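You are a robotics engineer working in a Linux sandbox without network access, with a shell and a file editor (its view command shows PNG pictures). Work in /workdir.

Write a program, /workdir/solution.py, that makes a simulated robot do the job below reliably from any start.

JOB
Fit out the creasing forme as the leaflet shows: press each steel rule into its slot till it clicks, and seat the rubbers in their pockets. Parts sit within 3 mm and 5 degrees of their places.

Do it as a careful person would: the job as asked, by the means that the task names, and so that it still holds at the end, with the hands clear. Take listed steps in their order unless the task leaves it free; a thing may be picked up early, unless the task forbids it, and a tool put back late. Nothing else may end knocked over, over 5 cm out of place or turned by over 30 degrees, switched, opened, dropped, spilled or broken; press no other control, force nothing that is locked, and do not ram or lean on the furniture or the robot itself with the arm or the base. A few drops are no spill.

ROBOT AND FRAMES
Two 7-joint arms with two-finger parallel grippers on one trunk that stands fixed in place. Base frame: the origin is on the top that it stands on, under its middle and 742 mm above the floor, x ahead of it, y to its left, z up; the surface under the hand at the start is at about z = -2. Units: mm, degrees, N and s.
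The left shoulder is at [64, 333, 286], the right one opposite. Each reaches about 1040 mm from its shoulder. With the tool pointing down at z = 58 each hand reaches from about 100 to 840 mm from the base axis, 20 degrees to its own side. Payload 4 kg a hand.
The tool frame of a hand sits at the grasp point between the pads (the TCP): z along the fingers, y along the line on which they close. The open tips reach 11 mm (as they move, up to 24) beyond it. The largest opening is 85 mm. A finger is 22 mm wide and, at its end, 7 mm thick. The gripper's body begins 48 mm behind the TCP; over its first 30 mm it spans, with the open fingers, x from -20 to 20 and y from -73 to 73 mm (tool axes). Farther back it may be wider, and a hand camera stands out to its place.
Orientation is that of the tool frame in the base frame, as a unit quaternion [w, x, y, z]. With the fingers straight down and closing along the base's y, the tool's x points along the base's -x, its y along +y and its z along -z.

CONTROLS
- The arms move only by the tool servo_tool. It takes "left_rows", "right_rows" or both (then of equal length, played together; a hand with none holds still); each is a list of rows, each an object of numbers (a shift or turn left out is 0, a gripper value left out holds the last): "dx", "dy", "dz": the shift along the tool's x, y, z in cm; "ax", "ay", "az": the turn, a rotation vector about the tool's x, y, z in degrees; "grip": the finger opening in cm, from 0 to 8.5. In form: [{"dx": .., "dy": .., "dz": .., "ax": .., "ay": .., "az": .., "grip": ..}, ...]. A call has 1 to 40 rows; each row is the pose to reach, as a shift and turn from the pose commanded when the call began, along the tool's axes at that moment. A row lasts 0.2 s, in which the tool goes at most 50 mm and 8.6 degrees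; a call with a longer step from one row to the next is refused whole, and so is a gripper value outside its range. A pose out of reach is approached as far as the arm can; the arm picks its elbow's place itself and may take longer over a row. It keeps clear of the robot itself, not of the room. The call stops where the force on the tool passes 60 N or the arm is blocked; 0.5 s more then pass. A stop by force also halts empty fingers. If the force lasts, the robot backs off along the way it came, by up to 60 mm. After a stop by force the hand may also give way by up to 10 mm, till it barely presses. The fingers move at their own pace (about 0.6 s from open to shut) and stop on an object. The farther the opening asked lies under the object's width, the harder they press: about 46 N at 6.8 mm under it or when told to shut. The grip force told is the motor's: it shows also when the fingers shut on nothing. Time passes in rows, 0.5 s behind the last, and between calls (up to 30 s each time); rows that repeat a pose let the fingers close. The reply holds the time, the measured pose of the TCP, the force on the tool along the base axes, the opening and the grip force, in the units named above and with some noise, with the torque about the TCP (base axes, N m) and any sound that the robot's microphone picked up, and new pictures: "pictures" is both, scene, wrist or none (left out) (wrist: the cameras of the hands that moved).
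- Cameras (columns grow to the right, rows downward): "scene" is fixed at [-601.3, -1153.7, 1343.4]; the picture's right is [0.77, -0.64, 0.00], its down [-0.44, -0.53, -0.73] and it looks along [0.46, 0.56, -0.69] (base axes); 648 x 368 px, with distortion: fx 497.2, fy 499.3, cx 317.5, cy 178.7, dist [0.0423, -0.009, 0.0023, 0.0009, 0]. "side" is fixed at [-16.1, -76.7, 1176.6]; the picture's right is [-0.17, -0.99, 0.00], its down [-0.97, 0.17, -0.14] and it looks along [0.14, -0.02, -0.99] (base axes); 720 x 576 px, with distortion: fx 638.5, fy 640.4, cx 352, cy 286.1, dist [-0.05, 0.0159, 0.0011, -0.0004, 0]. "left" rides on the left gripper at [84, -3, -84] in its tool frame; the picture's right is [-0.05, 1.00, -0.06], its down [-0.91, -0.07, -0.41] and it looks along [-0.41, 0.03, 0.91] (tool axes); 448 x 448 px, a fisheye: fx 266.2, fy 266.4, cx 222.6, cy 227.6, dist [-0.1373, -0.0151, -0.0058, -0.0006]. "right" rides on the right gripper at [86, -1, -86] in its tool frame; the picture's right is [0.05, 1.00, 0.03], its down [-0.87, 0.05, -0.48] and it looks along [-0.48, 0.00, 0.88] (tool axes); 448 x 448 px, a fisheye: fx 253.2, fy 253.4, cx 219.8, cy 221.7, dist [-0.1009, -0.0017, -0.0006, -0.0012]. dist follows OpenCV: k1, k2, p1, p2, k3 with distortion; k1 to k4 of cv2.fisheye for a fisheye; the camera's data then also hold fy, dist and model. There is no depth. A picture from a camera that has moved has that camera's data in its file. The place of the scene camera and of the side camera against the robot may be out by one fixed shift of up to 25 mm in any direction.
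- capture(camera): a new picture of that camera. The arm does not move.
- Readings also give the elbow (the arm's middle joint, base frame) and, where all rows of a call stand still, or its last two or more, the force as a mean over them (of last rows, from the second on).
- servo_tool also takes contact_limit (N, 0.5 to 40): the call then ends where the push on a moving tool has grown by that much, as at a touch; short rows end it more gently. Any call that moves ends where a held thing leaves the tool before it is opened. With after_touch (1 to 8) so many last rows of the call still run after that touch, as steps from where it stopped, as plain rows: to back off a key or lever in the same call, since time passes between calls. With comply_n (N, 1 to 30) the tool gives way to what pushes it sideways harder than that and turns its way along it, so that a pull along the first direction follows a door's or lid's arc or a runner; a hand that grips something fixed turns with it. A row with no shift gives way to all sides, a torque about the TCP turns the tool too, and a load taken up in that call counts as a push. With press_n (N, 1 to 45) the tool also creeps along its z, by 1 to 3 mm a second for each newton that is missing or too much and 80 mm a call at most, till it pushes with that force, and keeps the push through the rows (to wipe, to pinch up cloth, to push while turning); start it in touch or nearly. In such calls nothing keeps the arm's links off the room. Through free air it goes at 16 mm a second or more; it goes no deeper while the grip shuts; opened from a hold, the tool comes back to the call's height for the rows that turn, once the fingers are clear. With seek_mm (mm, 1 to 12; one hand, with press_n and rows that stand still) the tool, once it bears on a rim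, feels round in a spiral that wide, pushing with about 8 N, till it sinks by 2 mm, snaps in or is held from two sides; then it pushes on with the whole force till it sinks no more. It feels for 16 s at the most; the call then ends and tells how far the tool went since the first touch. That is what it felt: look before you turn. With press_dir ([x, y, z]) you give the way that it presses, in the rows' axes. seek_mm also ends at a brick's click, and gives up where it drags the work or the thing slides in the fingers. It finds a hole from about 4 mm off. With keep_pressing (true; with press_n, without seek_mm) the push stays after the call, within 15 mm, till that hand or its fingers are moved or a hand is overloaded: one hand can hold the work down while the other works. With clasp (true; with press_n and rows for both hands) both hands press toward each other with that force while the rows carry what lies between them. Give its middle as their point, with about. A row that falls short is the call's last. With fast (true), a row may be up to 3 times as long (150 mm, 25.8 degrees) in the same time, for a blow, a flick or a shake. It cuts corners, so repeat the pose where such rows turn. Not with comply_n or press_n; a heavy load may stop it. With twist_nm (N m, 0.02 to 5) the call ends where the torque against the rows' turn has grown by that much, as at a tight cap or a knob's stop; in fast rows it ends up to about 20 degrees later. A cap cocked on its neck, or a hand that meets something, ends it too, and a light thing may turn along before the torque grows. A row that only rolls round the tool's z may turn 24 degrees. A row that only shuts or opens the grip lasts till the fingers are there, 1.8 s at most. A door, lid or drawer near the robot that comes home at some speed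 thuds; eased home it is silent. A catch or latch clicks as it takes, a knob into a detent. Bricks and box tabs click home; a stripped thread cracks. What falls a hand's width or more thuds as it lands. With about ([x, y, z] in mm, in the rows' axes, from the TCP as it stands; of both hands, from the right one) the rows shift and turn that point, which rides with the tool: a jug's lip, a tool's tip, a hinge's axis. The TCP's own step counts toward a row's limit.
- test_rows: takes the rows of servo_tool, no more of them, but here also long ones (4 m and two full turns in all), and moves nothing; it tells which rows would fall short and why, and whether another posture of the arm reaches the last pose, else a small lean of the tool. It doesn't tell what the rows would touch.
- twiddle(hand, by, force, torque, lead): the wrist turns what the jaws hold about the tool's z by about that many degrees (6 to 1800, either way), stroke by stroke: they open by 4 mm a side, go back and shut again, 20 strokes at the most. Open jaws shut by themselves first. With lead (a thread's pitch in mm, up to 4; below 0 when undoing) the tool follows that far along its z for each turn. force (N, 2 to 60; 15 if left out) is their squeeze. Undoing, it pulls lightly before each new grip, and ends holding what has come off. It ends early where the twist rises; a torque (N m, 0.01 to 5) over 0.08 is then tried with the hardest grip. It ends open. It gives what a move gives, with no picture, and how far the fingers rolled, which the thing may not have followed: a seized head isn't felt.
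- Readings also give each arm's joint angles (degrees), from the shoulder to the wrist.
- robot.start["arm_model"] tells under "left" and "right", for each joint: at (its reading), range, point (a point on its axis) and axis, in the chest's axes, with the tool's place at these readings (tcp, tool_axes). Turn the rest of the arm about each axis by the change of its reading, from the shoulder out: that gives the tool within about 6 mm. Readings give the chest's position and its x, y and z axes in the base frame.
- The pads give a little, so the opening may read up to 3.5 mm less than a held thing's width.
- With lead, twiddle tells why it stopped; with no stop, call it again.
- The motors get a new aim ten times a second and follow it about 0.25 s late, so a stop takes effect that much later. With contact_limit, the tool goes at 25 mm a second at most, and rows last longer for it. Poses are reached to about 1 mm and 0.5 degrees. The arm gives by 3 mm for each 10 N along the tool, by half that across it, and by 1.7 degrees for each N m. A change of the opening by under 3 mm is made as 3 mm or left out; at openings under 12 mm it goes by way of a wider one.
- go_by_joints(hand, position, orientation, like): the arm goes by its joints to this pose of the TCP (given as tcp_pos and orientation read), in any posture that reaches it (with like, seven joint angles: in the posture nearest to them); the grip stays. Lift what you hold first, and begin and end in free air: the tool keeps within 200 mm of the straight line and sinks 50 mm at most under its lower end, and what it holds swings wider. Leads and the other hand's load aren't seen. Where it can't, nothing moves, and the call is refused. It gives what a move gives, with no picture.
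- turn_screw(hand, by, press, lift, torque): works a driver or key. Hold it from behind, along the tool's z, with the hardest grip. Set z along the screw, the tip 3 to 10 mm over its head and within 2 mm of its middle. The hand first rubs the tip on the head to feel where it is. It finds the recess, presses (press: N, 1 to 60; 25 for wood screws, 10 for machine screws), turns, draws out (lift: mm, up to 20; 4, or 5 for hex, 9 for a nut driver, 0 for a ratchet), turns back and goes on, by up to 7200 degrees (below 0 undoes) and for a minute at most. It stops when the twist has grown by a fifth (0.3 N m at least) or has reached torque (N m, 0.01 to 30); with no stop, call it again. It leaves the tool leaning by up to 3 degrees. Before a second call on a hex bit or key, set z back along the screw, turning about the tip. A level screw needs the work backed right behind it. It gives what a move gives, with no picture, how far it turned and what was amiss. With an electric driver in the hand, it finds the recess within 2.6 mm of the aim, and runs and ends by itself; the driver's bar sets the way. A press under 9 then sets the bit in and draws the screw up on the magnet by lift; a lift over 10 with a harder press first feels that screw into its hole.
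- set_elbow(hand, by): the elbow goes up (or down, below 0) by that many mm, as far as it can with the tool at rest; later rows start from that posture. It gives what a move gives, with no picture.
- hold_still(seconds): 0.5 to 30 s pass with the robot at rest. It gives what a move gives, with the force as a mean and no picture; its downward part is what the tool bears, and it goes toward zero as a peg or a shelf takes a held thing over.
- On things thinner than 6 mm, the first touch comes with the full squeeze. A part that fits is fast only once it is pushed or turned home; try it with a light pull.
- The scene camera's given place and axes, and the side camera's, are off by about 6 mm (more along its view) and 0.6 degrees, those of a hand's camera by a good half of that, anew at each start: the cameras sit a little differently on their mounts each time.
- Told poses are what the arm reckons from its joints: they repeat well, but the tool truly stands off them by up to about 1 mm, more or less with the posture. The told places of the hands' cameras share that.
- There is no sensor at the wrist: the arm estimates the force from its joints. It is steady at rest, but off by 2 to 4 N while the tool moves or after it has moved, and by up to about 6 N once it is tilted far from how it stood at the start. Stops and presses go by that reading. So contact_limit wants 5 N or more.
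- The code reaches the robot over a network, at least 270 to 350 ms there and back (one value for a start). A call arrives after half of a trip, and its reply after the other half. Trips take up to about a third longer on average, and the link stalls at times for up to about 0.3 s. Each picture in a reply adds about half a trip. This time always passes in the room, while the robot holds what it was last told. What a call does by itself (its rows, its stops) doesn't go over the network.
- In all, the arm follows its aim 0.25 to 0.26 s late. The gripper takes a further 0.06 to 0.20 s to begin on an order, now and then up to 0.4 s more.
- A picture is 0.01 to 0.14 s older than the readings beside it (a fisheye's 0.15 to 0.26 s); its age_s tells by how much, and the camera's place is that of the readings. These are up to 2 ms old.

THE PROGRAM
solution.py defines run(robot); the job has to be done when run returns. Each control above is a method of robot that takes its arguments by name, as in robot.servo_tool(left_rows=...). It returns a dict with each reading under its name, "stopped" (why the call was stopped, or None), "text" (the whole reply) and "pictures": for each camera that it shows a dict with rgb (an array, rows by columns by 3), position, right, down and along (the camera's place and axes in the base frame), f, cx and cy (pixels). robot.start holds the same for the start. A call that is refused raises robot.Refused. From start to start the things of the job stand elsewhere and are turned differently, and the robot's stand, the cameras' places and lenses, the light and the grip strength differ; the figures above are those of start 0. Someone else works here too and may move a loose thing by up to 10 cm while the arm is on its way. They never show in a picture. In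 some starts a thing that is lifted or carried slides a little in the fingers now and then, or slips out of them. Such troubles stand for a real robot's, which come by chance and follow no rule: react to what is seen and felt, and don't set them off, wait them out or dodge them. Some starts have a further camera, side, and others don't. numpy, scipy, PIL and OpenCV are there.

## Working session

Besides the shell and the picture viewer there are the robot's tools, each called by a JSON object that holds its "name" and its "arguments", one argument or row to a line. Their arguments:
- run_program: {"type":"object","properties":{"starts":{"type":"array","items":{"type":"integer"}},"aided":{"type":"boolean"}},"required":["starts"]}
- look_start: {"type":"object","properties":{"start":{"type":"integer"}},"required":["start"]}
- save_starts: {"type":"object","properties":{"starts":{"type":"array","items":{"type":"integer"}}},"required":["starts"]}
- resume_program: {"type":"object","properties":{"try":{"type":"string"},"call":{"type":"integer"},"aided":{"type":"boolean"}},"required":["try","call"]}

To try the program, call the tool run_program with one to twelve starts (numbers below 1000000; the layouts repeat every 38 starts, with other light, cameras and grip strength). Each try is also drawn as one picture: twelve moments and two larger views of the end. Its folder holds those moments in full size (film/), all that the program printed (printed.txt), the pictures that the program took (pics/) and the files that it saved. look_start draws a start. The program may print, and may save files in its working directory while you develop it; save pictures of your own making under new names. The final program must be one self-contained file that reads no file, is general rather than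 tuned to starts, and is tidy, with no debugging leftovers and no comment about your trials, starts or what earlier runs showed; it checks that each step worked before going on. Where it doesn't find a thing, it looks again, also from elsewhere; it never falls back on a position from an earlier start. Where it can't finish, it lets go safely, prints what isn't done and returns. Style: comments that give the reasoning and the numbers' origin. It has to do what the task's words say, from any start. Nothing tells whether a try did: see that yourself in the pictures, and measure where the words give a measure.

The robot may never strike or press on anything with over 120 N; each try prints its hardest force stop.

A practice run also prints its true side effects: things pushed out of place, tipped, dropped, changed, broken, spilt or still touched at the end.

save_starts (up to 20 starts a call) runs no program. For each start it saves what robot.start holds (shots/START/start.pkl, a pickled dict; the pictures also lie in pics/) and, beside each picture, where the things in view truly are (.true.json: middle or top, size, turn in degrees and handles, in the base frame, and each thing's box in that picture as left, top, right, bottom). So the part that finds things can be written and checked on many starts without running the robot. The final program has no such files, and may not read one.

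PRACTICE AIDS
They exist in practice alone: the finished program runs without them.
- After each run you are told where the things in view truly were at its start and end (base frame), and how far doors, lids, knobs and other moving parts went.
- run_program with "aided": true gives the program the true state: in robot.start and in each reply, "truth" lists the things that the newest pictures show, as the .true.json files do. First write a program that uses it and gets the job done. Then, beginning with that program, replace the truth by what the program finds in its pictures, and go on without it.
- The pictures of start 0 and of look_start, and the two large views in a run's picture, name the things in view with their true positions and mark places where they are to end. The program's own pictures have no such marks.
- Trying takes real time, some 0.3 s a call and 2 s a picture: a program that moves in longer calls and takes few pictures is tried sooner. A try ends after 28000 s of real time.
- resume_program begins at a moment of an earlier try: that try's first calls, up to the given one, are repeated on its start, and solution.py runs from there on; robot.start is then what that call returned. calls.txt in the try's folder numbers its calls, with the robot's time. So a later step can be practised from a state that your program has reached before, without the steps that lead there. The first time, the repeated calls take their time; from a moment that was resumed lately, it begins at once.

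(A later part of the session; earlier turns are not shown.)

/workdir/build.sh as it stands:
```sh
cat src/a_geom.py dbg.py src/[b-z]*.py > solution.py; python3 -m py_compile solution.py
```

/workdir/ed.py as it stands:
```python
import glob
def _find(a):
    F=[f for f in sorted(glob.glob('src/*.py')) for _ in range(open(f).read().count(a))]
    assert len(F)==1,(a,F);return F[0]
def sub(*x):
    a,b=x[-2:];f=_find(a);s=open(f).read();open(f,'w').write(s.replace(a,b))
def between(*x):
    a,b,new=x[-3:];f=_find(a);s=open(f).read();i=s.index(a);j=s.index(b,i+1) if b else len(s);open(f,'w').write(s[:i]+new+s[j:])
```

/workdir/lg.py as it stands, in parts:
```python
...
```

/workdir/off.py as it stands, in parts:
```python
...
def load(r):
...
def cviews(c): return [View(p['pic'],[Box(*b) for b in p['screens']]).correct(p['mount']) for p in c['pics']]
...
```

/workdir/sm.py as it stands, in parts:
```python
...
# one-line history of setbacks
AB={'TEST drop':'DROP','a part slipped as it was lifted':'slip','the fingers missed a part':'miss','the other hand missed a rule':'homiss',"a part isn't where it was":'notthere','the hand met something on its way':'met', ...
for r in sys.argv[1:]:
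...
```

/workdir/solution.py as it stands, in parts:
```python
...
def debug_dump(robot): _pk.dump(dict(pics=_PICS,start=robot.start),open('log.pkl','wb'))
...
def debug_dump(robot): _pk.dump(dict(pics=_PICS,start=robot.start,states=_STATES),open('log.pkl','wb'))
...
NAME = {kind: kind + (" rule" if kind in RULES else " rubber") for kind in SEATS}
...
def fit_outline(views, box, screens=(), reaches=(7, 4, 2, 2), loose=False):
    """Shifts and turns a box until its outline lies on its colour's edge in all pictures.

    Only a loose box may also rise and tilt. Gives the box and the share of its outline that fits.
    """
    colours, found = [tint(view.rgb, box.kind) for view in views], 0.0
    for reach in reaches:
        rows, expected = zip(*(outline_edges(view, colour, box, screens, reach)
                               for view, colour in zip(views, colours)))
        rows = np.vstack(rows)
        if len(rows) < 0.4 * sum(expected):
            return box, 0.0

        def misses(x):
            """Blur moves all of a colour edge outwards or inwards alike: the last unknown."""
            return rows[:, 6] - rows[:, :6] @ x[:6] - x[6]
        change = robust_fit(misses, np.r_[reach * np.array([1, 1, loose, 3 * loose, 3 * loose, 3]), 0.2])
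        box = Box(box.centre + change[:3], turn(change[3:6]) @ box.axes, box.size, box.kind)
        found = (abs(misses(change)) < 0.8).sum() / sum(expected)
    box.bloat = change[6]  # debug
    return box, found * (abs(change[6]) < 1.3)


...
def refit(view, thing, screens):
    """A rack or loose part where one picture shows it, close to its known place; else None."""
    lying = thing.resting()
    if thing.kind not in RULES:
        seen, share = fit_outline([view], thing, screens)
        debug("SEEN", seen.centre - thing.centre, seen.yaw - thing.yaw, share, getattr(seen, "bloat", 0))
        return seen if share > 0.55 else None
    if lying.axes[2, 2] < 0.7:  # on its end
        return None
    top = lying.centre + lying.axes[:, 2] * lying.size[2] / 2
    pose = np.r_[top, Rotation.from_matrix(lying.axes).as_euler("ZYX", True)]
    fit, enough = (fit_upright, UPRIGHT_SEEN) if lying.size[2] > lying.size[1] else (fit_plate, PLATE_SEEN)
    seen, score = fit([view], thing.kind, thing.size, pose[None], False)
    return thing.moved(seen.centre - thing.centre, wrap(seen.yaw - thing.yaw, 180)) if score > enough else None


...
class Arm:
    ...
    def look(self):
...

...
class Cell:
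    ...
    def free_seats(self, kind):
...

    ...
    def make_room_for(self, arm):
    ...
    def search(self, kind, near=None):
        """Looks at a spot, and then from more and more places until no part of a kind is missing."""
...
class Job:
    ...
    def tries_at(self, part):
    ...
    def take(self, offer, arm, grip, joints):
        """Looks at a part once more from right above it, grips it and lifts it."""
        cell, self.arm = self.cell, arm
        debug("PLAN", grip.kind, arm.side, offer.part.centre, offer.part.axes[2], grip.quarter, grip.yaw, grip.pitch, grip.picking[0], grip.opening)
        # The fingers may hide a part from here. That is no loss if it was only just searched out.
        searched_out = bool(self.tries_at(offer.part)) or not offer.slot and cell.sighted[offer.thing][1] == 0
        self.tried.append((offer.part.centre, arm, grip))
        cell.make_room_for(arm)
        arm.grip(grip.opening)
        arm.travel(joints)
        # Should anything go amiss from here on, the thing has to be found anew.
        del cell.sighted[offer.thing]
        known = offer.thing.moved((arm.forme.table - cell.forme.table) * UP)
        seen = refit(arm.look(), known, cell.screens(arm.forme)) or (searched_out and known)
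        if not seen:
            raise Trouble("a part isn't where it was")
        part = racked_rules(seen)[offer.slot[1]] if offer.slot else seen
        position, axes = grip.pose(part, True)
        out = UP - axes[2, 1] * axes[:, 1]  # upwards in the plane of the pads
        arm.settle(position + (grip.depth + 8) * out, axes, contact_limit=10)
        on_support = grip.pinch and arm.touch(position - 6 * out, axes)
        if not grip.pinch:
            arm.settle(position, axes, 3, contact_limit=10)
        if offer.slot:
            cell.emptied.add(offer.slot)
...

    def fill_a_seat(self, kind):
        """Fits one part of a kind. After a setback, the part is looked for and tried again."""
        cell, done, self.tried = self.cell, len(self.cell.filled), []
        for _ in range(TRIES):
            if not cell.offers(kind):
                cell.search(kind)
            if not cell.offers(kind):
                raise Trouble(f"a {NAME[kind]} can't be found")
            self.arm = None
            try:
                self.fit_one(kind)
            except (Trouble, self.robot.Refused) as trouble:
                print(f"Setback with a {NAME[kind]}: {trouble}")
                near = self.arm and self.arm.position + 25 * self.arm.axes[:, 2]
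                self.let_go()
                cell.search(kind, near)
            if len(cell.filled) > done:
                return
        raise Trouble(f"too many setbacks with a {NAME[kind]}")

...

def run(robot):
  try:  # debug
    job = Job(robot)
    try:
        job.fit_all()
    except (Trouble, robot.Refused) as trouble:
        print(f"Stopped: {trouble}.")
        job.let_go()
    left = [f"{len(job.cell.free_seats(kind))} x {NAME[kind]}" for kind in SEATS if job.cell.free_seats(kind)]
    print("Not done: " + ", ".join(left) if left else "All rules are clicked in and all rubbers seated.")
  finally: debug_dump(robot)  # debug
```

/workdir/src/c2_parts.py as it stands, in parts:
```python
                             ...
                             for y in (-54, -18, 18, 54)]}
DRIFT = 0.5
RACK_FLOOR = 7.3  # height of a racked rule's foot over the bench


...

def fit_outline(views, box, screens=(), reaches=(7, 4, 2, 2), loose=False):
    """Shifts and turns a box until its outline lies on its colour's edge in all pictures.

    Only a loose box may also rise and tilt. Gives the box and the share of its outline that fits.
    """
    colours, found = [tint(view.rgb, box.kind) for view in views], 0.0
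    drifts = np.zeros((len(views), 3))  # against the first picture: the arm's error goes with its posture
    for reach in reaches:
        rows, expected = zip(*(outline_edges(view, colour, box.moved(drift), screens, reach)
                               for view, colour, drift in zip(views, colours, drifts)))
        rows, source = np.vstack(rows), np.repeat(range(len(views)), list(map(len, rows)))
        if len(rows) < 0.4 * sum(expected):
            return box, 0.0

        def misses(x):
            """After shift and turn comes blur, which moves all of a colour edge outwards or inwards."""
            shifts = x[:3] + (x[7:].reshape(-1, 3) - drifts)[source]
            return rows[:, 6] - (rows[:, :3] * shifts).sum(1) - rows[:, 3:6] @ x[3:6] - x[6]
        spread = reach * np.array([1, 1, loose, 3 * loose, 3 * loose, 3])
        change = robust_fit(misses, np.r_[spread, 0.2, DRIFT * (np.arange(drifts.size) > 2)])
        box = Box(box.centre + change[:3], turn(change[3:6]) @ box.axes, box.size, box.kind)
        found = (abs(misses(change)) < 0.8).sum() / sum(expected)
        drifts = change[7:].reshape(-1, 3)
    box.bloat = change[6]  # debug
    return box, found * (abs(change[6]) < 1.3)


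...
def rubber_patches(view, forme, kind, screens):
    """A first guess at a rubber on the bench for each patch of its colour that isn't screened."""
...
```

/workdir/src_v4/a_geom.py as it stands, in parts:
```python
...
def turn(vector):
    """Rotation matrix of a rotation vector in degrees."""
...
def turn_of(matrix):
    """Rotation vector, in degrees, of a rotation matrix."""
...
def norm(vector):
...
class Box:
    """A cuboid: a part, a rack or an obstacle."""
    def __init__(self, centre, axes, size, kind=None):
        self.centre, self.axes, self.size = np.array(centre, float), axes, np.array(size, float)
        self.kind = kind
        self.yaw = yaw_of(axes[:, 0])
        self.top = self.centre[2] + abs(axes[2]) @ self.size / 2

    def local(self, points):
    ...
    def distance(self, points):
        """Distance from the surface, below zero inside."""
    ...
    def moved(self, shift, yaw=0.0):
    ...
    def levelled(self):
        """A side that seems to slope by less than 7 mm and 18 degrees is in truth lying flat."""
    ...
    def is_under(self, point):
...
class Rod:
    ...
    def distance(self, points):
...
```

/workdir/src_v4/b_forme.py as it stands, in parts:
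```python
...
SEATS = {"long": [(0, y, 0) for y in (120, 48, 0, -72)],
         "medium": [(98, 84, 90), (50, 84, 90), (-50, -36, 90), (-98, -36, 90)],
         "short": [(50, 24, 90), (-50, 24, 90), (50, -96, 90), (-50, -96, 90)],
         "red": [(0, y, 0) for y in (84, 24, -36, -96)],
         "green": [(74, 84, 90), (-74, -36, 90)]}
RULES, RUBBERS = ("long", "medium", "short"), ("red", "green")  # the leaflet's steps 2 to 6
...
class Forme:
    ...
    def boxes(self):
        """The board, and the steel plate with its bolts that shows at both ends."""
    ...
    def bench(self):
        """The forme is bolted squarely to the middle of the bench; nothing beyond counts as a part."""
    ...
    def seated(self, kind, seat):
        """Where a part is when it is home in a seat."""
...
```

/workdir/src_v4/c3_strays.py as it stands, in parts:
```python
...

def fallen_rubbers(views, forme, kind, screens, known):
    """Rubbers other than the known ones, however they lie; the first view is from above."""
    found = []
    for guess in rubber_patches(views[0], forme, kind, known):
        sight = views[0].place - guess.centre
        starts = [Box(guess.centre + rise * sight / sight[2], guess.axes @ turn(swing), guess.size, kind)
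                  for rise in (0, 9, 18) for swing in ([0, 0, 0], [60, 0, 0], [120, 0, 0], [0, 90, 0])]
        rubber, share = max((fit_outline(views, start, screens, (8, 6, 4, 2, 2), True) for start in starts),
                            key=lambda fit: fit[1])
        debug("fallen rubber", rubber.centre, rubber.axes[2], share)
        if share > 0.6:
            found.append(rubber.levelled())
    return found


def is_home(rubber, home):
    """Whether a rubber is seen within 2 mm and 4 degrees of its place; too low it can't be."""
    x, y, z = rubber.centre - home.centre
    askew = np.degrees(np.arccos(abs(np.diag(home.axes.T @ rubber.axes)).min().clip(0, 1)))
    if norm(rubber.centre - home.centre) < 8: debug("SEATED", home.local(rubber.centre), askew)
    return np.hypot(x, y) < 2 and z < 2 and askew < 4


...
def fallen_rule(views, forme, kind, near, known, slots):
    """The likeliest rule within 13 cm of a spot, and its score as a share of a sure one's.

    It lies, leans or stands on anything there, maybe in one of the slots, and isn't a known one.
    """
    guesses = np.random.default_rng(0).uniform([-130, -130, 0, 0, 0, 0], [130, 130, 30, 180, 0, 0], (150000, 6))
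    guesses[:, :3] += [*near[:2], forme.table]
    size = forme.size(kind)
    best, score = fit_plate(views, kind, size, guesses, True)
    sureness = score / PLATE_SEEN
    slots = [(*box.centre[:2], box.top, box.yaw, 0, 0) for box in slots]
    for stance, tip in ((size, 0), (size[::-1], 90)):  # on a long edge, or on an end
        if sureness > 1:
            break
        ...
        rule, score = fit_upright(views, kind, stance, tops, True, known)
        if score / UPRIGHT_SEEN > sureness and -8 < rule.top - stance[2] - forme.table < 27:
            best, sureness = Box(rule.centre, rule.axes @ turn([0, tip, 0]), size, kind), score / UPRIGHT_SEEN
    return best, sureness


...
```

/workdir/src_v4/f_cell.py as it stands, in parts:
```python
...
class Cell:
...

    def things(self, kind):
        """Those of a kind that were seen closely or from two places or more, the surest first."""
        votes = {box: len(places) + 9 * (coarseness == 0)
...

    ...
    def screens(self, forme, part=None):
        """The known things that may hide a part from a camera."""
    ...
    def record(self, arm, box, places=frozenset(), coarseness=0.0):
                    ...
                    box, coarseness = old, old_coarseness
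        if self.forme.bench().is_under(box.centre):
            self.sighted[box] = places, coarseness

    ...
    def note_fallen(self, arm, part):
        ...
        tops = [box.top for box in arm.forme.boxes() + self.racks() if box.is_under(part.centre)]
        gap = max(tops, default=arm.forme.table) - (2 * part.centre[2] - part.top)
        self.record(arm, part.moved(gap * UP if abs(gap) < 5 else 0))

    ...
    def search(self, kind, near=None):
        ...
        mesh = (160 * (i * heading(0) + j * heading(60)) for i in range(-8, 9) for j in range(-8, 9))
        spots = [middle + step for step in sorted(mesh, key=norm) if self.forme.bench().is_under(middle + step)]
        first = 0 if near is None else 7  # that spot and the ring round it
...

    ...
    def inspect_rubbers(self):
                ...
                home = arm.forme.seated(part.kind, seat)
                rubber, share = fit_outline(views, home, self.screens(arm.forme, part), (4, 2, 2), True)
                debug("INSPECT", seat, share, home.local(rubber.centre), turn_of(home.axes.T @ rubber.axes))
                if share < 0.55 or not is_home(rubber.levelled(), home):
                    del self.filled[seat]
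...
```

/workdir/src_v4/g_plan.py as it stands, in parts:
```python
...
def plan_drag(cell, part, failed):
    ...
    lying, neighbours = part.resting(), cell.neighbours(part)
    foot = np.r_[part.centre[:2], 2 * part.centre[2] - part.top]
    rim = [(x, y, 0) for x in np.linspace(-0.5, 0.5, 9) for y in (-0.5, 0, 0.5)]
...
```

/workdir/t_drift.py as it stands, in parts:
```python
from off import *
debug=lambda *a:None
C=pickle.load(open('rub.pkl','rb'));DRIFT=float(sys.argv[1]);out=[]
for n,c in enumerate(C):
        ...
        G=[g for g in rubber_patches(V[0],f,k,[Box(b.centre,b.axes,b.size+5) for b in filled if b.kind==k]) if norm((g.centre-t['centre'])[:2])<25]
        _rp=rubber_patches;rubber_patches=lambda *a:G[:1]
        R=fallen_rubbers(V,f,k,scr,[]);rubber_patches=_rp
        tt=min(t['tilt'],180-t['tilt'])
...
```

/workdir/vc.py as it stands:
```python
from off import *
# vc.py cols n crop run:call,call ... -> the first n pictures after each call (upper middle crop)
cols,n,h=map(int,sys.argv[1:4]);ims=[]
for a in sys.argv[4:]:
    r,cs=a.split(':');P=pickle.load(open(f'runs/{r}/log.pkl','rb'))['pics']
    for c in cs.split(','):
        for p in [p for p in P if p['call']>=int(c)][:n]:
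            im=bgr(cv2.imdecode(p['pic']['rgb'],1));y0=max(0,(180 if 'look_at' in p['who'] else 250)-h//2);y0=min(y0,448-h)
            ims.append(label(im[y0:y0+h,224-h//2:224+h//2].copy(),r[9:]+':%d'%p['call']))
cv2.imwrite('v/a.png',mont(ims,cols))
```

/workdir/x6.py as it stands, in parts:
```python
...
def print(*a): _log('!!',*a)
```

```bash
cd /workdir && sed -i 's/^debug=lambda \*a:None/import off;off.debug=lambda *a:None/; s/;DRIFT=float(sys.argv\[1\])/;DRIFT=off.DRIFT=float(sys.argv[1])/; s/_rp=rubber_patches;rubber_patches=lambda/off.rubber_patches=lambda/; s/;rubber_patches=_rp//' t_drift.py && (timeout 570 python3 t_drift.py 0 > o1.txt 2>&1 &  timeout 570 python3 t_drift.py 0.5 > o2.txt 2>&1; wait); tail -n 2 o1.txt | cut -c1-1500; tail -n 2 o2.txt | cut -c1-1500
```

```text
0.0 164 missed [(37, '02614', 2491, 90), (56, '02614', 2715, 90)] rms [0.66 0.62 0.97] max [2.1 2.1 3.3]
  wrong [(5, '02611', 1770, 79, 0), (6, '02611', 1787, 79, 22), (9, '02611', 1844, 79, 19), (73, '02616', 2909, 90, 63), (77, '02616', 2996, 90, 0), (82, '0268', 910, 90, 67), (140, '03222', 1340, 90, 68), (159, '03223', 1175, 90, 44), (175, '03223', 1583, 90, 45), (218, '03225', 1334, 82, 0), (219, '03225', 1356, 82, 20), (241, '03327', 423, 90, 0), (243, '03327', 491, 90, 0), (258, '03341', 526, 0, 90)]
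0.5 164 missed [] rms [0.69 0.62 0.83] max [1.7 2.2 2.7]
  wrong [(5, '02611', 1770, 79, 0), (37, '02614', 2491, 90, 21), (43, '02614', 2546, 90, 71), (56, '02614', 2715, 90, 0), (82, '0268', 910, 90, 60), (154, '03222', 1755, 90, 72), (218, '03225', 1334, 82, 60), (243, '03327', 491, 90, 0)]
```

```bash
cd /workdir && (timeout 570 python3 t_drift.py 0.25 > o1.txt 2>&1 &  timeout 570 python3 t_drift.py 1.0 > o2.txt 2>&1; wait); tail -n 2 o1.txt | cut -c1-900; tail -n 2 o2.txt | cut -c1-900; python3 vc.py 6 3 160 026_start14:2491,2715 033_start27:491 026_start11:1770
```

```text
0.25 164 missed [] rms [0.69 0.58 0.8 ] max [1.7 1.8 3.4]
  wrong [(5, '02611', 1770, 79, 42), (9, '02611', 1844, 79, 19), (77, '02616', 2996, 90, 66), (82, '0268', 910, 90, 60), (110, '0295', 523, 90, 0), (159, '03223', 1175, 90, 46), (168, '03223', 1397, 90, 72), (175, '03223', 1583, 90, 61), (218, '03225', 1334, 82, 0), (241, '03327', 423, 90, 0), (243, '03327', 491, 90, 0)]
1.0 164 missed [] rms [0.72 0.64 1.01] max [2.9 2.2 3. ]
  wrong [(5, '02611', 1770, 79, 0), (37, '02614', 2491, 90, 0), (43, '02614', 2546, 90, 0), (48, '02614', 2614, 90, 0), (56, '02614', 2715, 90, 0), (61, '02614', 2771, 90, 0), (82, '0268', 910, 90, 46), (154, '03222', 1755, 90, 71), (175, '03223', 1583, 90, 62), (218, '03225', 1334, 82, 61), (243, '03327', 491, 90, 0)]
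```

View /workdir/v/a.png

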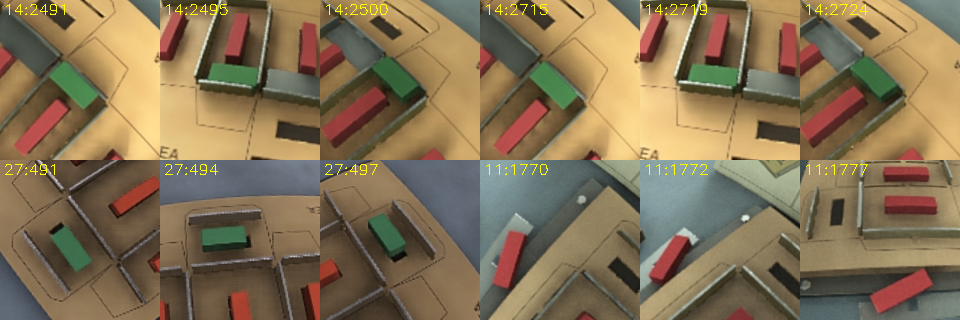

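```bash
cd /workdir && python3 - <<'E'
from ed import *
sub('reaches=(7, 4, 2, 2), loose=False):','reaches=(7, 4, 2, 2), may_rise=False, may_tilt=False):')
sub('    Only a loose box may also rise and tilt. Gives the box and the share of its outline that fits.','    Gives the box and the share of its outline that fits.')
sub('np.array([1, 1, loose, 3 * loose, 3 * loose, 3])','np.array([1, 1, may_rise, 3 * may_tilt, 3 * may_tilt, 3])')
between('        starts = [Box(guess.centre + rise','        debug("fallen rubber"','''        fits = []
        for rise, (roll, tip, tilts) in itertools.product((0, 9, 18), stances):
            start = Box(guess.centre + rise * sight / sight[2], guess.axes @ turn([roll, tip, 0]), guess.size, kind)
            rubber, share = fit_outline(views, start, screens, (8, 6, 4, 2, 2), True, tilts)
            fits.append((share - PEN * tilts, share, rubber))  # a tilt can mimic another face being up
        _, share, rubber = max(fits, key=lambda fit: fit[0])
''')
sub('''the first view is from above."""
    found = []
''','''the first view is from above."""
    stances = [(0, 0, False), (90, 0, False), (0, 0, True), (60, 0, True), (120, 0, True), (0, 90, True)]
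    found = []
''')
sub('DRIFT = 0.5\n','DRIFT = 0.5\nPEN = 0.05\n')
sub('(4, 2, 2), True)','(4, 2, 2), True, True)')
E
sed -i 's/;out=\[\]/;off.PEN=float(sys.argv[2]);out=[]/' t_drift.py
(timeout 575 python3 t_drift.py 0.5 0.04 > o1.txt 2>&1 &  timeout 575 python3 t_drift.py 0.5 0.1 > o2.txt 2>&1; wait); tail -n 2 o1.txt | cut -c1-900; tail -n 2 o2.txt | cut -c1-900
```

```text
0.5 164 missed [] rms [0.67 0.63 0.79] max [1.7 2.3 2.7]
  wrong [(5, '02611', 1770, 79, 0), (43, '02614', 2546, 90, 71), (56, '02614', 2715, 90, 0), (218, '03225', 1334, 82, 60)]
0.5 164 missed [] rms [0.66 0.64 0.81] max [1.5 2.3 2.7]
  wrong [(5, '02611', 1770, 79, 0), (43, '02614', 2546, 90, 71), (54, '02614', 2690, 90, 0), (56, '02614', 2715, 90, 0)]
```

```bash
cd /workdir && cat > t_ins2.py <<'E'
from off import *
import off;off.debug=lambda *a:None
C=[c for c in pickle.load(open('rub.pkl','rb')) if c['d']==250]
for c in C:
    for p in c['pics']: p['pic']['rgb']=cv2.imdecode(p['pic']['rgb'],1)
for D,tilt in ((0,True),(0.5,True)):
    off.DRIFT=D;R=collections.Counter();bad=[]
    for c in C:
        V=cviews(c);f=Forme(c['pics'][0]['forme']);S=c['state']
        for k in RUBBERS:
            for seat in SEATS[k]:
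                h=f.seated(k,seat);T=[t for t in c['pics'][0]['truth'] if t['name'].startswith('ej') and norm(t['centre']-h.centre)<9]
                if not T: continue
                t=T[0];good=min(t['tilt'],180-t['tilt'])<3 and norm((t['centre']-h.centre)[:2])<2.5
                scr=[Box(*b) for b in S['leaflet']]+f.boxes()+[Box(*b) for b in S['filled'].values() if norm(b[0]-h.centre)>8]
                r,share=fit_outline(V,h,scr,(4,2,2),True,tilt);ok=bool(share>=0.55 and is_home(r.levelled(),h));R[bool(good),ok]+=1
                if good!=ok: bad.append((c['run'][:3]+c['run'][9:],k[0],'FA' if good else 'MISS %d'%t['tilt'],round(share,2),round(turn_of(h.axes.T@r.axes)[0])))
    print(D,dict(R),bad[:14] if D else '')
E
python3 t_ins2.py
```

```text
0 {(False, True): 10, (False, False): 6, (True, True): 328, (True, False): 19} 
0.5 {(False, True): 11, (True, True): 341, (False, False): 5, (True, False): 6} [('02611', 'r', 'MISS 95', np.float64(0.86), -6), ('02611', 'r', 'MISS 90', np.float64(0.86), 7), ('02611', 'r', 'MISS 8', np.float64(0.96), 6), ('02611', 'r', 'MISS 95', np.float64(0.91), -7), ('02611', 'r', 'MISS 8', np.float64(0.94), 7), ('02611', 'r', 'MISS 95', np.float64(0.83), 0), ('02611', 'r', 'MISS 8', np.float64(0.92), 7), ('02616', 'g', 'FA', np.float64(0.75), 0), ('0268', 'r', 'MISS 175', np.float64(0.93), 5), ('0268', 'r', 'MISS 175', np.float64(0.92), 5), ('0268', 'r', 'MISS 175', np.float64(0.94), 7), ('0291', 'g', 'FA', np.float64(0.9), 2), ('0295', 'g', 'MISS 180', np.float64(0.86), 6), ('03350', 'r', 'FA', np.float64(0.99), -1)]
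```

```bash
cd /workdir && python3 - <<'E'
from ed import *
between('def fallen_rubbers(','\n\ndef is_home','''def fit_rubber(views, guesses, screens, reaches):
    """The best fit, whichever face is up, near some guesses at a rubber; and its outline's share."""
    stances = [(0, 0, False), (90, 0, False), (0, 0, True), (60, 0, True), (120, 0, True), (0, 90, True)]
    fits = []
    for guess, (roll, tip, tilts) in itertools.product(guesses, stances):
        start = Box(guess.centre, guess.axes @ turn([roll, tip, 0]), guess.size, guess.kind)
        rubber, share = fit_outline(views, start, screens, reaches, True, tilts)
        fits.append((share - 0.05 * tilts, rubber, share))  # a tilt can mimic another face being up
    _, rubber, share = max(fits, key=lambda fit: fit[0])
    debug("fallen rubber", rubber.centre, rubber.axes[2], share)
    return rubber.levelled(), share


def fallen_rubbers(views, forme, kind, screens, known):
    """Rubbers other than the known ones, at any height; the first view is from above."""
    found = []
    for guess in rubber_patches(views[0], forme, kind, known):
        sight = views[0].place - guess.centre
        guesses = [guess.moved(rise * sight / sight[2]) for rise in (0, 9, 18)]
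        rubber, share = fit_rubber(views, guesses, screens, (8, 6, 4, 2, 2))
        if share > 0.6:
            found.append(rubber)
    return found
''')
sub('DRIFT = 0.5\nPEN = 0.05\n','')
sub('DRIFT * (np','0.5 * (np')
sub('rubber, share = fit_outline(views, home, self.screens(arm.forme, part), (4, 2, 2), True, True)','rubber, share = fit_rubber(views, [home], self.screens(arm.forme, part), (4, 2, 2))')
sub('is_home(rubber.levelled(), home)','is_home(rubber, home)')
E
sed -i 's/((0,True),(0.5,True))/((0.5,True),)/; s/r,share=fit_outline(V,h,scr,(4,2,2),True,tilt)/r,share=fit_rubber(V,[h],scr,(4,2,2))/; s/round(share,2)/round(float(share),2)/; s/bad\[:14\]/bad[:30]/' t_ins2.py; timeout 570 python3 t_ins2.py | tail -3 | cut -c1-2000
```

```text
0.5 {(False, False): 10, (False, True): 6, (True, True): 338, (True, False): 9} [('02611', 'r', 'MISS 8', 0.93, 0), ('02611', 'r', 'MISS 8', 0.93, 0), ('02614', 'r', 'FA', 0.94, 90), ('0268', 'r', 'MISS 175', 0.92, 0), ('0268', 'r', 'MISS 175', 0.92, 0), ('0268', 'r', 'MISS 175', 0.94, 0), ('0291', 'g', 'FA', 0.9, 0), ('02917', 'r', 'FA', 0.92, 90), ('0294', 'g', 'FA', 0.79, 90), ('0295', 'g', 'MISS 180', 0.84, 0), ('03347', 'g', 'FA', 0.68, 90), ('03350', 'r', 'FA', 0.95, 0), ('03350', 'r', 'FA', 0.95, 0), ('03350', 'g', 'FA', 0.86, 0), ('03352', 'g', 'FA', 0.94, 67)]
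```

```bash
cd /workdir && sh build.sh; for a in 033_start52:118 032_start24:685 029_start10:120; do python3 lg.py ${a%:*} $((${a#*:}-8)) ${a#*:} 'PLAN|SEEN' | tail -2; done; python3 vc.py 3 1 448 033_start52:118 032_start24:685 029_start10:120; cat runs/0{29,31,32,33}_*/log.txt | grep '^# SEEN' | awk '{print int($(NF-1)*20)/20}' | sort -n | uniq -c | tr '\n' ' '
```

```text
115 # PLAN medium right [151.41 -375.75 17.89] [0. 0. 1.] 0 0 45 [-9.26 0. 28.17] 14.020656886267075
118 # SEEN [0.81 -1.25 0.] -0.14519820860414256 0.462962962962963 -0.00018678537824320617
685 # SEEN [0. 0. 0.] 0.0 0.0 0
116 # PLAN medium left [167.91 356.7 20.19] [0. 0. 1.] 0 0 45 [-9.26 0. 28.18] 14.085801174242222
120 # SEEN [1.31 2.12 0.] 0.12676193502871058 0.48611111111111116 -0.001167669473139121
      6 0       5 0.45       3 0.55       3 0.6      10 0.65       9 0.7      17 0.75      32 0.8      38 0.85      54 0.9      87 0.95     355 1 
```

View /workdir/v/a.png

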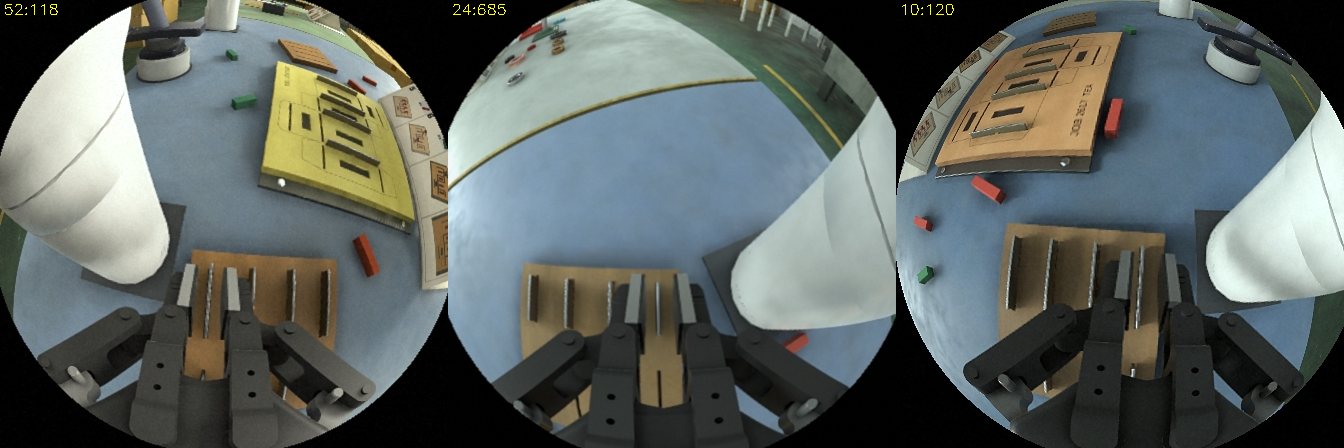

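```bash
cd /workdir && python3 lg.py 032_start25 383 640 'plate|edge|DRAG|PLAN|Setback' | awk '{ if ($3=="plate" || $3=="edge") { if ($NF>0.29) print } else print }' | cut -c1-110 | head -24; python3 - <<'E'
import pickle,numpy as np
P=pickle.load(open('/workdir/runs/032_start25/log.pkl','rb'))['pics']
S={}
for p in P:
    if 383<p['call']<640:
        for t in p['truth']:
            if t['name'].startswith('medium'): S[tuple(np.round(t['centre']))]=(t['tilt'],p['call'])
print([(tuple(map(float,k)),v) for k,v in S.items()])
E
python3 lg.py 032_start25 380 384; python3 vc.py 6 3 220 032_start25:384,414,580,622
```

```text
383 !! Setback with a medium rule: TEST drop
394 # edge [342.09 12.59 35.61 77.1 11.18 0.] 0.60438025
394 # edge [345.95 28.6 33.12 86.69 5.03 0.] 0.36759385
400 # edge [341.65 12.45 34.38 74.57 13.4 0.] 0.44659188
400 # edge [345.66 30.58 30.29 70.12 5.18 0.] 0.3048269
417 # plate [438.37 -194.62 11.8 79.58 -27.65 25.46] 0.31918225
423 # edge [445.37 -233.22 21.73 105.37 -20.1 0.] 0.31643027
423 # edge [489.96 -120.43 73.65 153.75 5.66 0.] 0.41404814
423 # DRAG [492.59 -121.73 43.9] [-1. 0. 0.] [-49.68 23.6 0.]
423 !! Setback with a medium rule: a part is out of reach
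482 # edge [342.44 12.58 35.9 76.31 11.78 0.] 0.6152525
482 # edge [345.61 26.82 33.57 87.4 7.71 0.] 0.35692707
488 # edge [342.22 12.96 34.22 75.22 13.01 0.] 0.4340553
488 # edge [345.56 29.76 30.85 63.53 14.45 0.] 0.29433003
502 # plate [437.79 -192.95 12.96 78.19 -9.35 -45.54] 0.34046733
537 # edge [339.57 -5. 38.5 69.59 2.08 0.] 0.34518555
554 # plate [537.95 138.51 26.46 27.08 -3.55 3.67] 0.32421437
554 # edge [535.34 138.37 34.18 45.31 7.1 0.] 0.3061287
554 # edge [535.01 149.62 61.75 133.13 16.71 0.] 0.34520194
566 # edge [535.24 149.02 70.5 -11.39 8.6 0.] 0.29876423
578 # plate [509.23 45.4 31.72 63.44 -4.6 1.56] 0.36453077
578 # edge [512.74 39.67 50.63 40.73 2.81 0.] 0.31596544
578 # edge [512.05 48.52 62.24 123.33 4.36 0.] 0.3296475
590 # plate [534.28 161.44 36.4 67.6 -5.28 -7.83] 0.37363935
[((214.0, -170.0, 9.0), (0, 638)), ((342.0, 10.0, 24.0), (11, 638)), ((260.0, 22.0, 8.0), (0, 638)), ((407.0, 120.0, 8.0), (0, 638))]
380 l move<take [245.1 -180. 50.] y-107.2 t0 g 1.9 37 F [1 2 -2]
381 l move<take [245.5 -180.1 96.] y-107.2 t0 g 1.9 37 F [1 2 -3]
382 l go_by_joints<leg<_test_put [340.3 0.4 88.6] y-103.3 t2 g 1.9 37 F [0 1 -1]
383 l grip<_test_put [340.3 -0. 88.4] y-103.3 t2 g 12.0 0 F [0 1 -1]
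!! Setback with a medium rule: TEST drop
384 l move<back_off<let_go [340.3 0.2 98.8] y-103.3 t2 g 12.0 0 F [0 1 -3]
```

View /workdir/v/a.png

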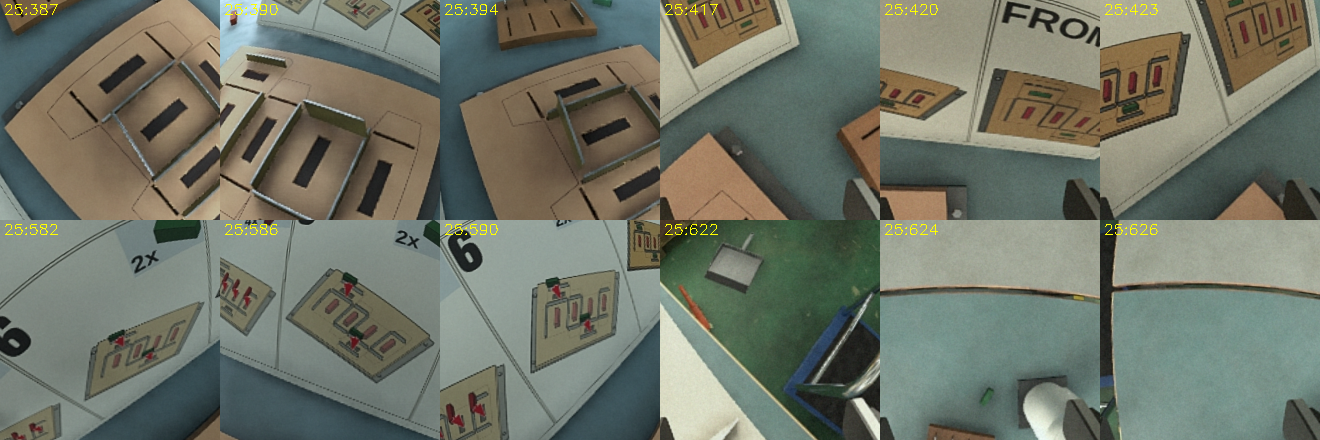

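```bash
cd /workdir && python3 - <<'E'
from ed import *
sub("        self.top = self.centre[2] + abs(axes[2]) @ self.size / 2\n","        self.bottom, self.top = self.centre[2] + np.array([-0.5, 0.5]) * (abs(axes[2]) @ self.size)\n")
sub("-8 < rule.top - stance[2] - forme.table < 27","-12 < rule.bottom - forme.table < 27")
sub("default=arm.forme.table) - (2 * part.centre[2] - part.top)","default=arm.forme.table) - part.bottom")
sub("np.r_[part.centre[:2], 2 * part.centre[2] - part.top]","np.r_[part.centre[:2], part.bottom]")
sub("        if self.forme.bench().is_under(box.centre):\n","        if self.is_on_bench(box.centre):\n")
sub("if self.forme.bench().is_under(middle + step)]","if self.is_on_bench(middle + step)]")
sub("    def things(self, kind):\n",'''    def is_on_bench(self, point):
        """Whether a part can be there. One that seems to be inside the leaflet's stand is a drawing."""
        face = self.leaflet[0]
        stand = Box(face.centre + 100 * face.axes[:, 0], face.axes, face.size + [206, 0, 200])
        return self.forme.bench().is_under(point) and stand.distance(point) > 0

    def things(self, kind):
''')
sub("a part isn't where it was","a part isn't seen where it was")
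E
sed -i "s/\"a part isn't where it was\":'notthere'/\"a part isn't where it was\":'notthere',\"a part isn't seen where it was\":'notthere'/" sm.py
python3 lg.py 032_start23 905 1007 'PLAN|HAND-OVER|Setback|REFUSED' | cut -c1-140; python3 lg.py 032_start25 1392 1402; python3 lg.py 032_start25 1440 1447;  python3 lg.py 032_start25 1459 1467; python3 lg.py 032_start23 1612 1617
```

```text
911 # PLAN short right [347.6 -224.52 -8.32] [-0. -1. -0.] 90 90 8 [0. -25.1 1.25] 47.20670648566228
919 # HAND-OVER 6.117486023742624 (180, 0, array([0. , 0. , 25.91])) (array([20.76, 37.74, -16.1 , 102.47, -25.29, 57.94, 47.54]), array([-2
921 !! Setback with a short rule: the arm was stopped on its way
930 # PLAN short right [261.04 -63.94 14.85] [-0.35 0.94 -0.] 270 180 8 [-14.69 26.31 -0.] 31.67290652789828
938 # HAND-OVER inf None (None, None)
938 !! Setback with a short rule: the hands find no way to pass a rule
948 # PLAN short right [259.85 -63.3 14.82] [0.35 -0.94 -0.] 90 0 8 [14.69 -26.31 0.] 31.67290652789828
956 # HAND-OVER inf None (None, None)
956 !! Setback with a short rule: the hands find no way to pass a rule
966 # PLAN short left [258.43 -63.23 15.06] [-0.36 0.93 -0.] 270 0 -8 [-20.69 26.31 -0.] 31.67290652789828
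978 # HAND-OVER 8.293922201033482 (180, 30, array([18.68, -0. , 28.18])) (array([18.77, 46.09, -13.86, 94.88, -29.68, 70.9 , 15.58]), array(
990 # REFUSED [346.07 -134.98 95.66] [2.9 52.8 5.1 132.3 -80.1 72.2 -122.] [-7.68 29.42 -20.07 131.81 -50.44 26.59 132.13]
990 # REFUSED [286.65 -85.5 100.] [2.9 52.8 5.1 132.3 -80.1 72.2 -122.] [-2.39 41.11 -7.48 132.05 -65.27 49.4 5.07]
992 # REFUSED [346.07 -134.98 95.66] [-2.39 41.11 -7.48 132.05 -65.27 49.4 5.07] [-7.68 29.42 -20.07 131.81 -50.44 26.59 132.13]
1007 # PLAN short right [326.22 -373.04 8.39] [0. 0. 1.] 0 0 0 [0. 0. 27.41] 13.860968574263678
1392 l grip<take [395.6 311.8 61.6] y-89.1 t45 g 58.3 0 F [0 3 -3]
# route 0.2 0.2 0 [20. 12.31]
1393 l go_by_joints<leg<travel [468.2 330.7 144.8] y-105.2 t45 g 58.3 0 F [-1 3 -3]
1394 l go_by_joints<leg<leg [541.9 308.5 85.9] y-160.0 t36 g 58.3 0 F [0 3 -3]
1395 l go_by_joints<leg<leg [530.6 351.7 140.] y124.1 t33 g 58.3 0 F [1 2 -3]
1396 l go_by_joints<leg<travel [386.8 227.4 75.4] y120.9 t30 g 58.3 0 F [2 4 -2]
1397 picture 237 take
# SEEN [3.16 -3.48 0.] 6.423097522154119 0.9 0.3618784901882144
1398 l move<settle<take [388.6 222.7 34.] y127.2 t30 g 58.3 0 F [0 2 -2]
1399 l move<settle<take [388.3 221.8 18.7] y127.1 t30 g 58.8 2 F [1 3 7]
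1400 l move<settle<take [388. 221.5 18.2] y127.3 t30 g 59.5 4 F [-1 2 15]
1401 l move<settle<take [389.6 222.6 18.4] y127.5 t30 g 59.5 6 F [-4 4 18]
!! Setback with a red rubber: the arm falls short of a pose
1402 l move<let_go [390.1 222.8 18.9] y127.8 t30 g 58.3 2 F [-1 2 2] TOUCH
1440 l grip<take [305.8 18.2 94.7] y-5.4 t0 g 58.0 0 F [1 3 -3]
# route 0 0.06 0 [20 20]
1441 l go_by_joints<leg<travel [435.6 263.5 84.4] y121.0 t28 g 58.0 0 F [0 1 -2]
1442 l go_by_joints<leg<travel [386.8 227.5 75.6] y120.7 t30 g 58.0 0 F [1 4 -3]
1443 picture 243 take
# SEEN [3.38 -3.36 0.] 6.327284224497376 0.9 0.384779198281495
1444 l move<settle<take [388.7 223.2 34.1] y127.2 t30 g 58.0 0 F [-1 2 -2]
1445 l move<settle<take [388.5 222.6 18.8] y127.1 t30 g 58.8 2 F [0 2 7]
1446 l move<settle<take [389. 221.2 18.9] y127.3 t30 g 58.3 0 F [1 2 1] TOUCH
!! Setback with a red rubber: the hand met something on its way
1447 l move<back_off<let_go [388.8 221.3 98.8] y127.3 t30 g 58.0 0 F [1 3 -4]
# route 0.2 0 0 [20 20]
1459 l grip<take [395.6 311.7 60.9] y-89.5 t45 g 58.0 0 F [0 2 -3]
# route 0.2 0 0 [20. 11.22]
1460 l go_by_joints<leg<travel [451.9 336.3 139.] y-101.6 t44 g 58.0 0 F [-1 2 -3]
1461 l go_by_joints<leg<travel [387. 228.3 75.5] y121.0 t30 g 58.0 0 F [0 3 -2]
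1462 picture 247 take
# SEEN [2.93 -3.77 0.] 6.280220031547039 0.9 0.4114379013077555
1463 l move<settle<take [389.1 222.7 33.9] y127.4 t30 g 58.0 0 F [1 3 0]
1464 l move<settle<take [388.2 222.6 18.6] y127.5 t30 g 58.8 2 F [0 4 7]
1465 l move<settle<take [387.8 221.7 18.] y127.1 t30 g 59.5 4 F [-2 4 15]
1466 l move<settle<take [389.8 223.6 18.5] y127.3 t30 g 59.5 5 F [-4 4 19]
!! Setback with a red rubber: the arm falls short of a pose
1467 l move<let_go [389.8 223.2 18.9] y127.6 t30 g 58.3 1 F [-1 4 4] TOUCH
1612 l go_by_joints<leg<leg [250.5 -198.9 755.9] y39.8 t89 g 85.2 0 F [0 2 3]
1613 l go_by_joints<leg<leg [92.4 -280.3 814.3] y18.2 t100 g 85.2 0 F [-2 1 1]
1614 l go_by_joints<leg<leg [-23.1 -232.5 652.9] y-41.0 t70 g 85.2 0 F [-1 0 1]
# OTHER POSTURE [80.2 0. -0.17 80. -50.22 47.5 -1.28] [45.7 1. -35.1 79.6 -49.9 47. -1.]
1615 l go_by_joints<leg<leg [26.1 -27.5 480.9] y-34.3 t25 g 85.2 0 F [-1 0 1]
# OTHER POSTURE [88.8 0. 14.94 80. -25.09 95. -45.58] [42.9 1.3 -31.5 79.1 -24.5 94.5 -45.8]
1616 l go_by_joints<leg<travel [74.8 -162.3 119.9] y-18.0 t15 g 85.2 0 F [-1 -1 0]
1617 picture 226 look_at<look_round<look_for_rubber
# route 0 0.06 0 [20. 17.7]
```

```bash
cd /workdir && python3 - <<'E'
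from ed import *
between('def run(robot):',None,'''def run(robot):
    job = Job(robot)
    for stage in (job.fit_all, job.let_go, job.withdraw):
        try:
            stage()
        except Exception as trouble:  # whatever it is, the hands still have to let go
            print(f"Stopped: {trouble}.")
            debug(__import__("traceback").format_exc())
    left = {kind: len(job.cell.free_seats(kind)) for kind in SEATS}
    undone = ", ".join(f"{count} x {NAME[kind]}" for kind, count in left.items() if count)
    print(f"Not done: {undone}." if undone else "All rules are clicked in and all rubbers seated.")
    debug_dump(robot)
''')
sub('''    def fill_a_seat(self, kind):
''','''    def withdraw(self):
        for arm in self.cell.arms.values():
            self.cell.make_room_for(arm)

    def fill_a_seat(self, kind):
''')
sub('''        searched_out = bool(self.tries_at(offer.part)) or not offer.slot and cell.sighted[offer.thing][1] == 0
''','''        failures = len(self.tries_at(offer.part))
        searched_out = failures > 0 or not offer.slot and cell.sighted[offer.thing][1] == 0
''')
sub('''        seen = refit(arm.look(), known, cell.screens(arm.forme)) or (searched_out and known)
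''','''        seen = refit(arm.look(), known, cell.screens(arm.forme)) or (searched_out and known)
        if failures % 2 and not offer.slot:  # one picture can misplace a part that leans
            seen = known
''')
sub('''    box.bloat = change[6]  # debug
''','')
sub(''', share, getattr(seen, "bloat", 0))''',', share, 0)')
E
cat > final.py <<'E'
import glob,re,ast
s=''.join(open(f).read() for f in sorted(glob.glob('src/*.py')))
s=''.join(l for l in s.splitlines(True) if not re.search(r'\bdebug\w*\(',l))
ast.parse(s);assert 'debug' not in s
open('solution.py','w').write(s)
L=s.splitlines();print(len(L),'lines; over 100:',sum(len(l)>100 for l in L),'over 110:',sum(len(l)>110 for l in L),'over 120:',sum(len(l)>120 for l in L))
t=ast.parse(s);names=[n.name for n in ast.walk(t) if isinstance(n,(ast.FunctionDef,ast.ClassDef))]+[n.id for n in ast.walk(t) if isinstance(n,ast.Name) and isinstance(n.ctx,ast.Store)]+[n.attr for n in ast.walk(t) if isinstance(n,ast.Attribute) and isinstance(n.ctx,ast.Store)]
used={n.id for n in ast.walk(t) if isinstance(n,ast.Name) and isinstance(n.ctx,ast.Load)}|{n.attr for n in ast.walk(t) if isinstance(n,ast.Attribute) and isinstance(n.ctx,ast.Load)}
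print('unused',sorted(set(names)-used))
for f in ast.walk(t):
    if isinstance(f,ast.FunctionDef):
        st={n.id for n in ast.walk(f) if isinstance(n,ast.Name) and isinstance(n.ctx,ast.Store)}|{a.arg for a in f.args.args};ld={n.id for n in ast.walk(f) if isinstance(n,ast.Name) and isinstance(n.ctx,ast.Load)}
        if st-ld-{'_','self'}: print(f.name,st-ld-{'_','self'})
E
python3 final.py; awk 'length>110 {print FILENAME": "FNR": "$0}' src/*.py | grep -v 'debug' | sed 's/src\///'
```

```text
1942 lines; over 100: 105 over 110: 27 over 120: 2
unused ['_', '__init__', 'run']
b_forme.py: 67:             ((980, 0, 0), (1000, 4000, 560)), ((0, 1380, 0), (4000, 1000, 560)), ((0, -1380, 0), (4000, 1000, 560)))]
c3_strays.py: 140:             steps = -out * np.minimum(gap / abs(facing), 9), normal * (np.sign(facing) * (gap + 1.2) - 1.2 * facing)
c3_strays.py: 141:             inner, outer = (view.sample((points + step[:, :, None]).reshape(-1, 16, 3), image).reshape(points.shape)
c3_strays.py: 169:     guesses = np.random.default_rng(0).uniform([-130, -130, 0, 0, 0, 0], [130, 130, 30, 180, 0, 0], (150000, 6))
c3_strays.py: 198:     return thing.moved(seen.centre - thing.centre, wrap(seen.yaw - thing.yaw, 180)) if score > enough else None
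e_arm.py: 155:         return View(reply["pictures"][self.side], hand_boxes(self.position, self.axes, self.opening)).correct(self.mount)
e_arm.py: 209:         margins = [min(20, self.room_around(np.array([self.joints, goal]), balls, room).min() - 3) for room in rooms]
e_arm.py: 211:         least, most = np.min([JOINT_MIN + 6, self.joints, goal], 0), np.max([JOINT_MAX - 6, self.joints, goal], 0)
e_arm.py: 219:             path = np.vstack([np.linspace(a, b, int(abs(b - a).max() / 3) + 2) for a, b in zip(ends, ends[1:])])
e_arm.py: 231:         plain = np.array([np.r_[raised(self.joints, first), raised(goal, second)] for first, second in shares])
f_cell.py: 140:         position, axes = arm.go_easiest([(pitch / 5 + abs(wrap(swing, 180)) / 90, *poking(spot, yaw + swing, pitch))
f_cell.py: 141:                                          for spot in spots for swing in range(0, 360, 45) for pitch in (0, 20, 40)], 65)
f_cell.py: 152:         for y, distance, yaw, pitch in ((60, 230, -110, 0), (-60, 200, 0, 0), (0, 260, 0, 35), (0, 200, 110, 0)):
f_cell.py: 153:             views += self.look_at(arm, self.forme.point(0, y), distance, outwards + yaw + np.array([0, -20, 20]),
f_cell.py: 162:         fixed = [View(picture) for name, picture in self.robot.start["pictures"].items() if name not in MIRROR]
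f_cell.py: 195:             arms, key=lambda arm: abs(norm((near - SHOULDER @ MIRROR[arm.side])[:2]) - 420) + 100 * arm.parked)
f_cell.py: 243:         slots = [offer.part for offer in empty] + [arm.forme.seated(kind, seat) for seat in self.free_seats(kind)]
g_plan.py: 27:         self.depth = 0 if self.pinch else self.height * (1 - sunk) - (3 if abs(part.axes[2, 2]) > 0.7 else 1.5)
g_plan.py: 30:         self.picking, self.holding = (tuple(side.axes @ value for value in tips_at(point, yaw, pitch, lean, self.width))
g_plan.py: 33:         face = (shares[:, None, None] * breadth * heading(yaw) + shares[:, None] * self.height * UP) @ side.axes.T
g_plan.py: 39:         self.cost = ((120 / area if area > 18 else np.inf) + max(pitch / 18, -pitch / 9) + abs(shift) / (20 if self.pinch else 8)
g_plan.py: 80:         return [*itertools.product(quarters, (0, 180), (*pitches, 60), (0, 10, -10, 20, -20), shifts, (12, 6)),
g_plan.py: 81:                 *itertools.product(quarters, (90, 270), (*pitches, 60), [0], (0, 3, -3, 6, -6, 10, -10), (12, 6))]
g_plan.py: 83:         return itertools.product([180], (0, 180), (90, 70, -90, -70), [0], (length / 2 - 14, 14 - length / 2), [12])
g_plan.py: 90:     corners = [(yaw, sign * (length / 2 - inset)) for yaw in (0, 180) for sign in (1, -1) for inset in (5, 11, 18)]
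g_plan.py: 174:             if total < best[0] and taker.room_around(takes[1], hand_balls(14), body(giver.side, gives[1])) > 0:
g_plan.py: 190:     poses = [(costs[n], grip.pose(Box(spots[n] + grip.height / 2 * UP, about_z(yaw), grip.size).rolled(-grip.quarter)))
```

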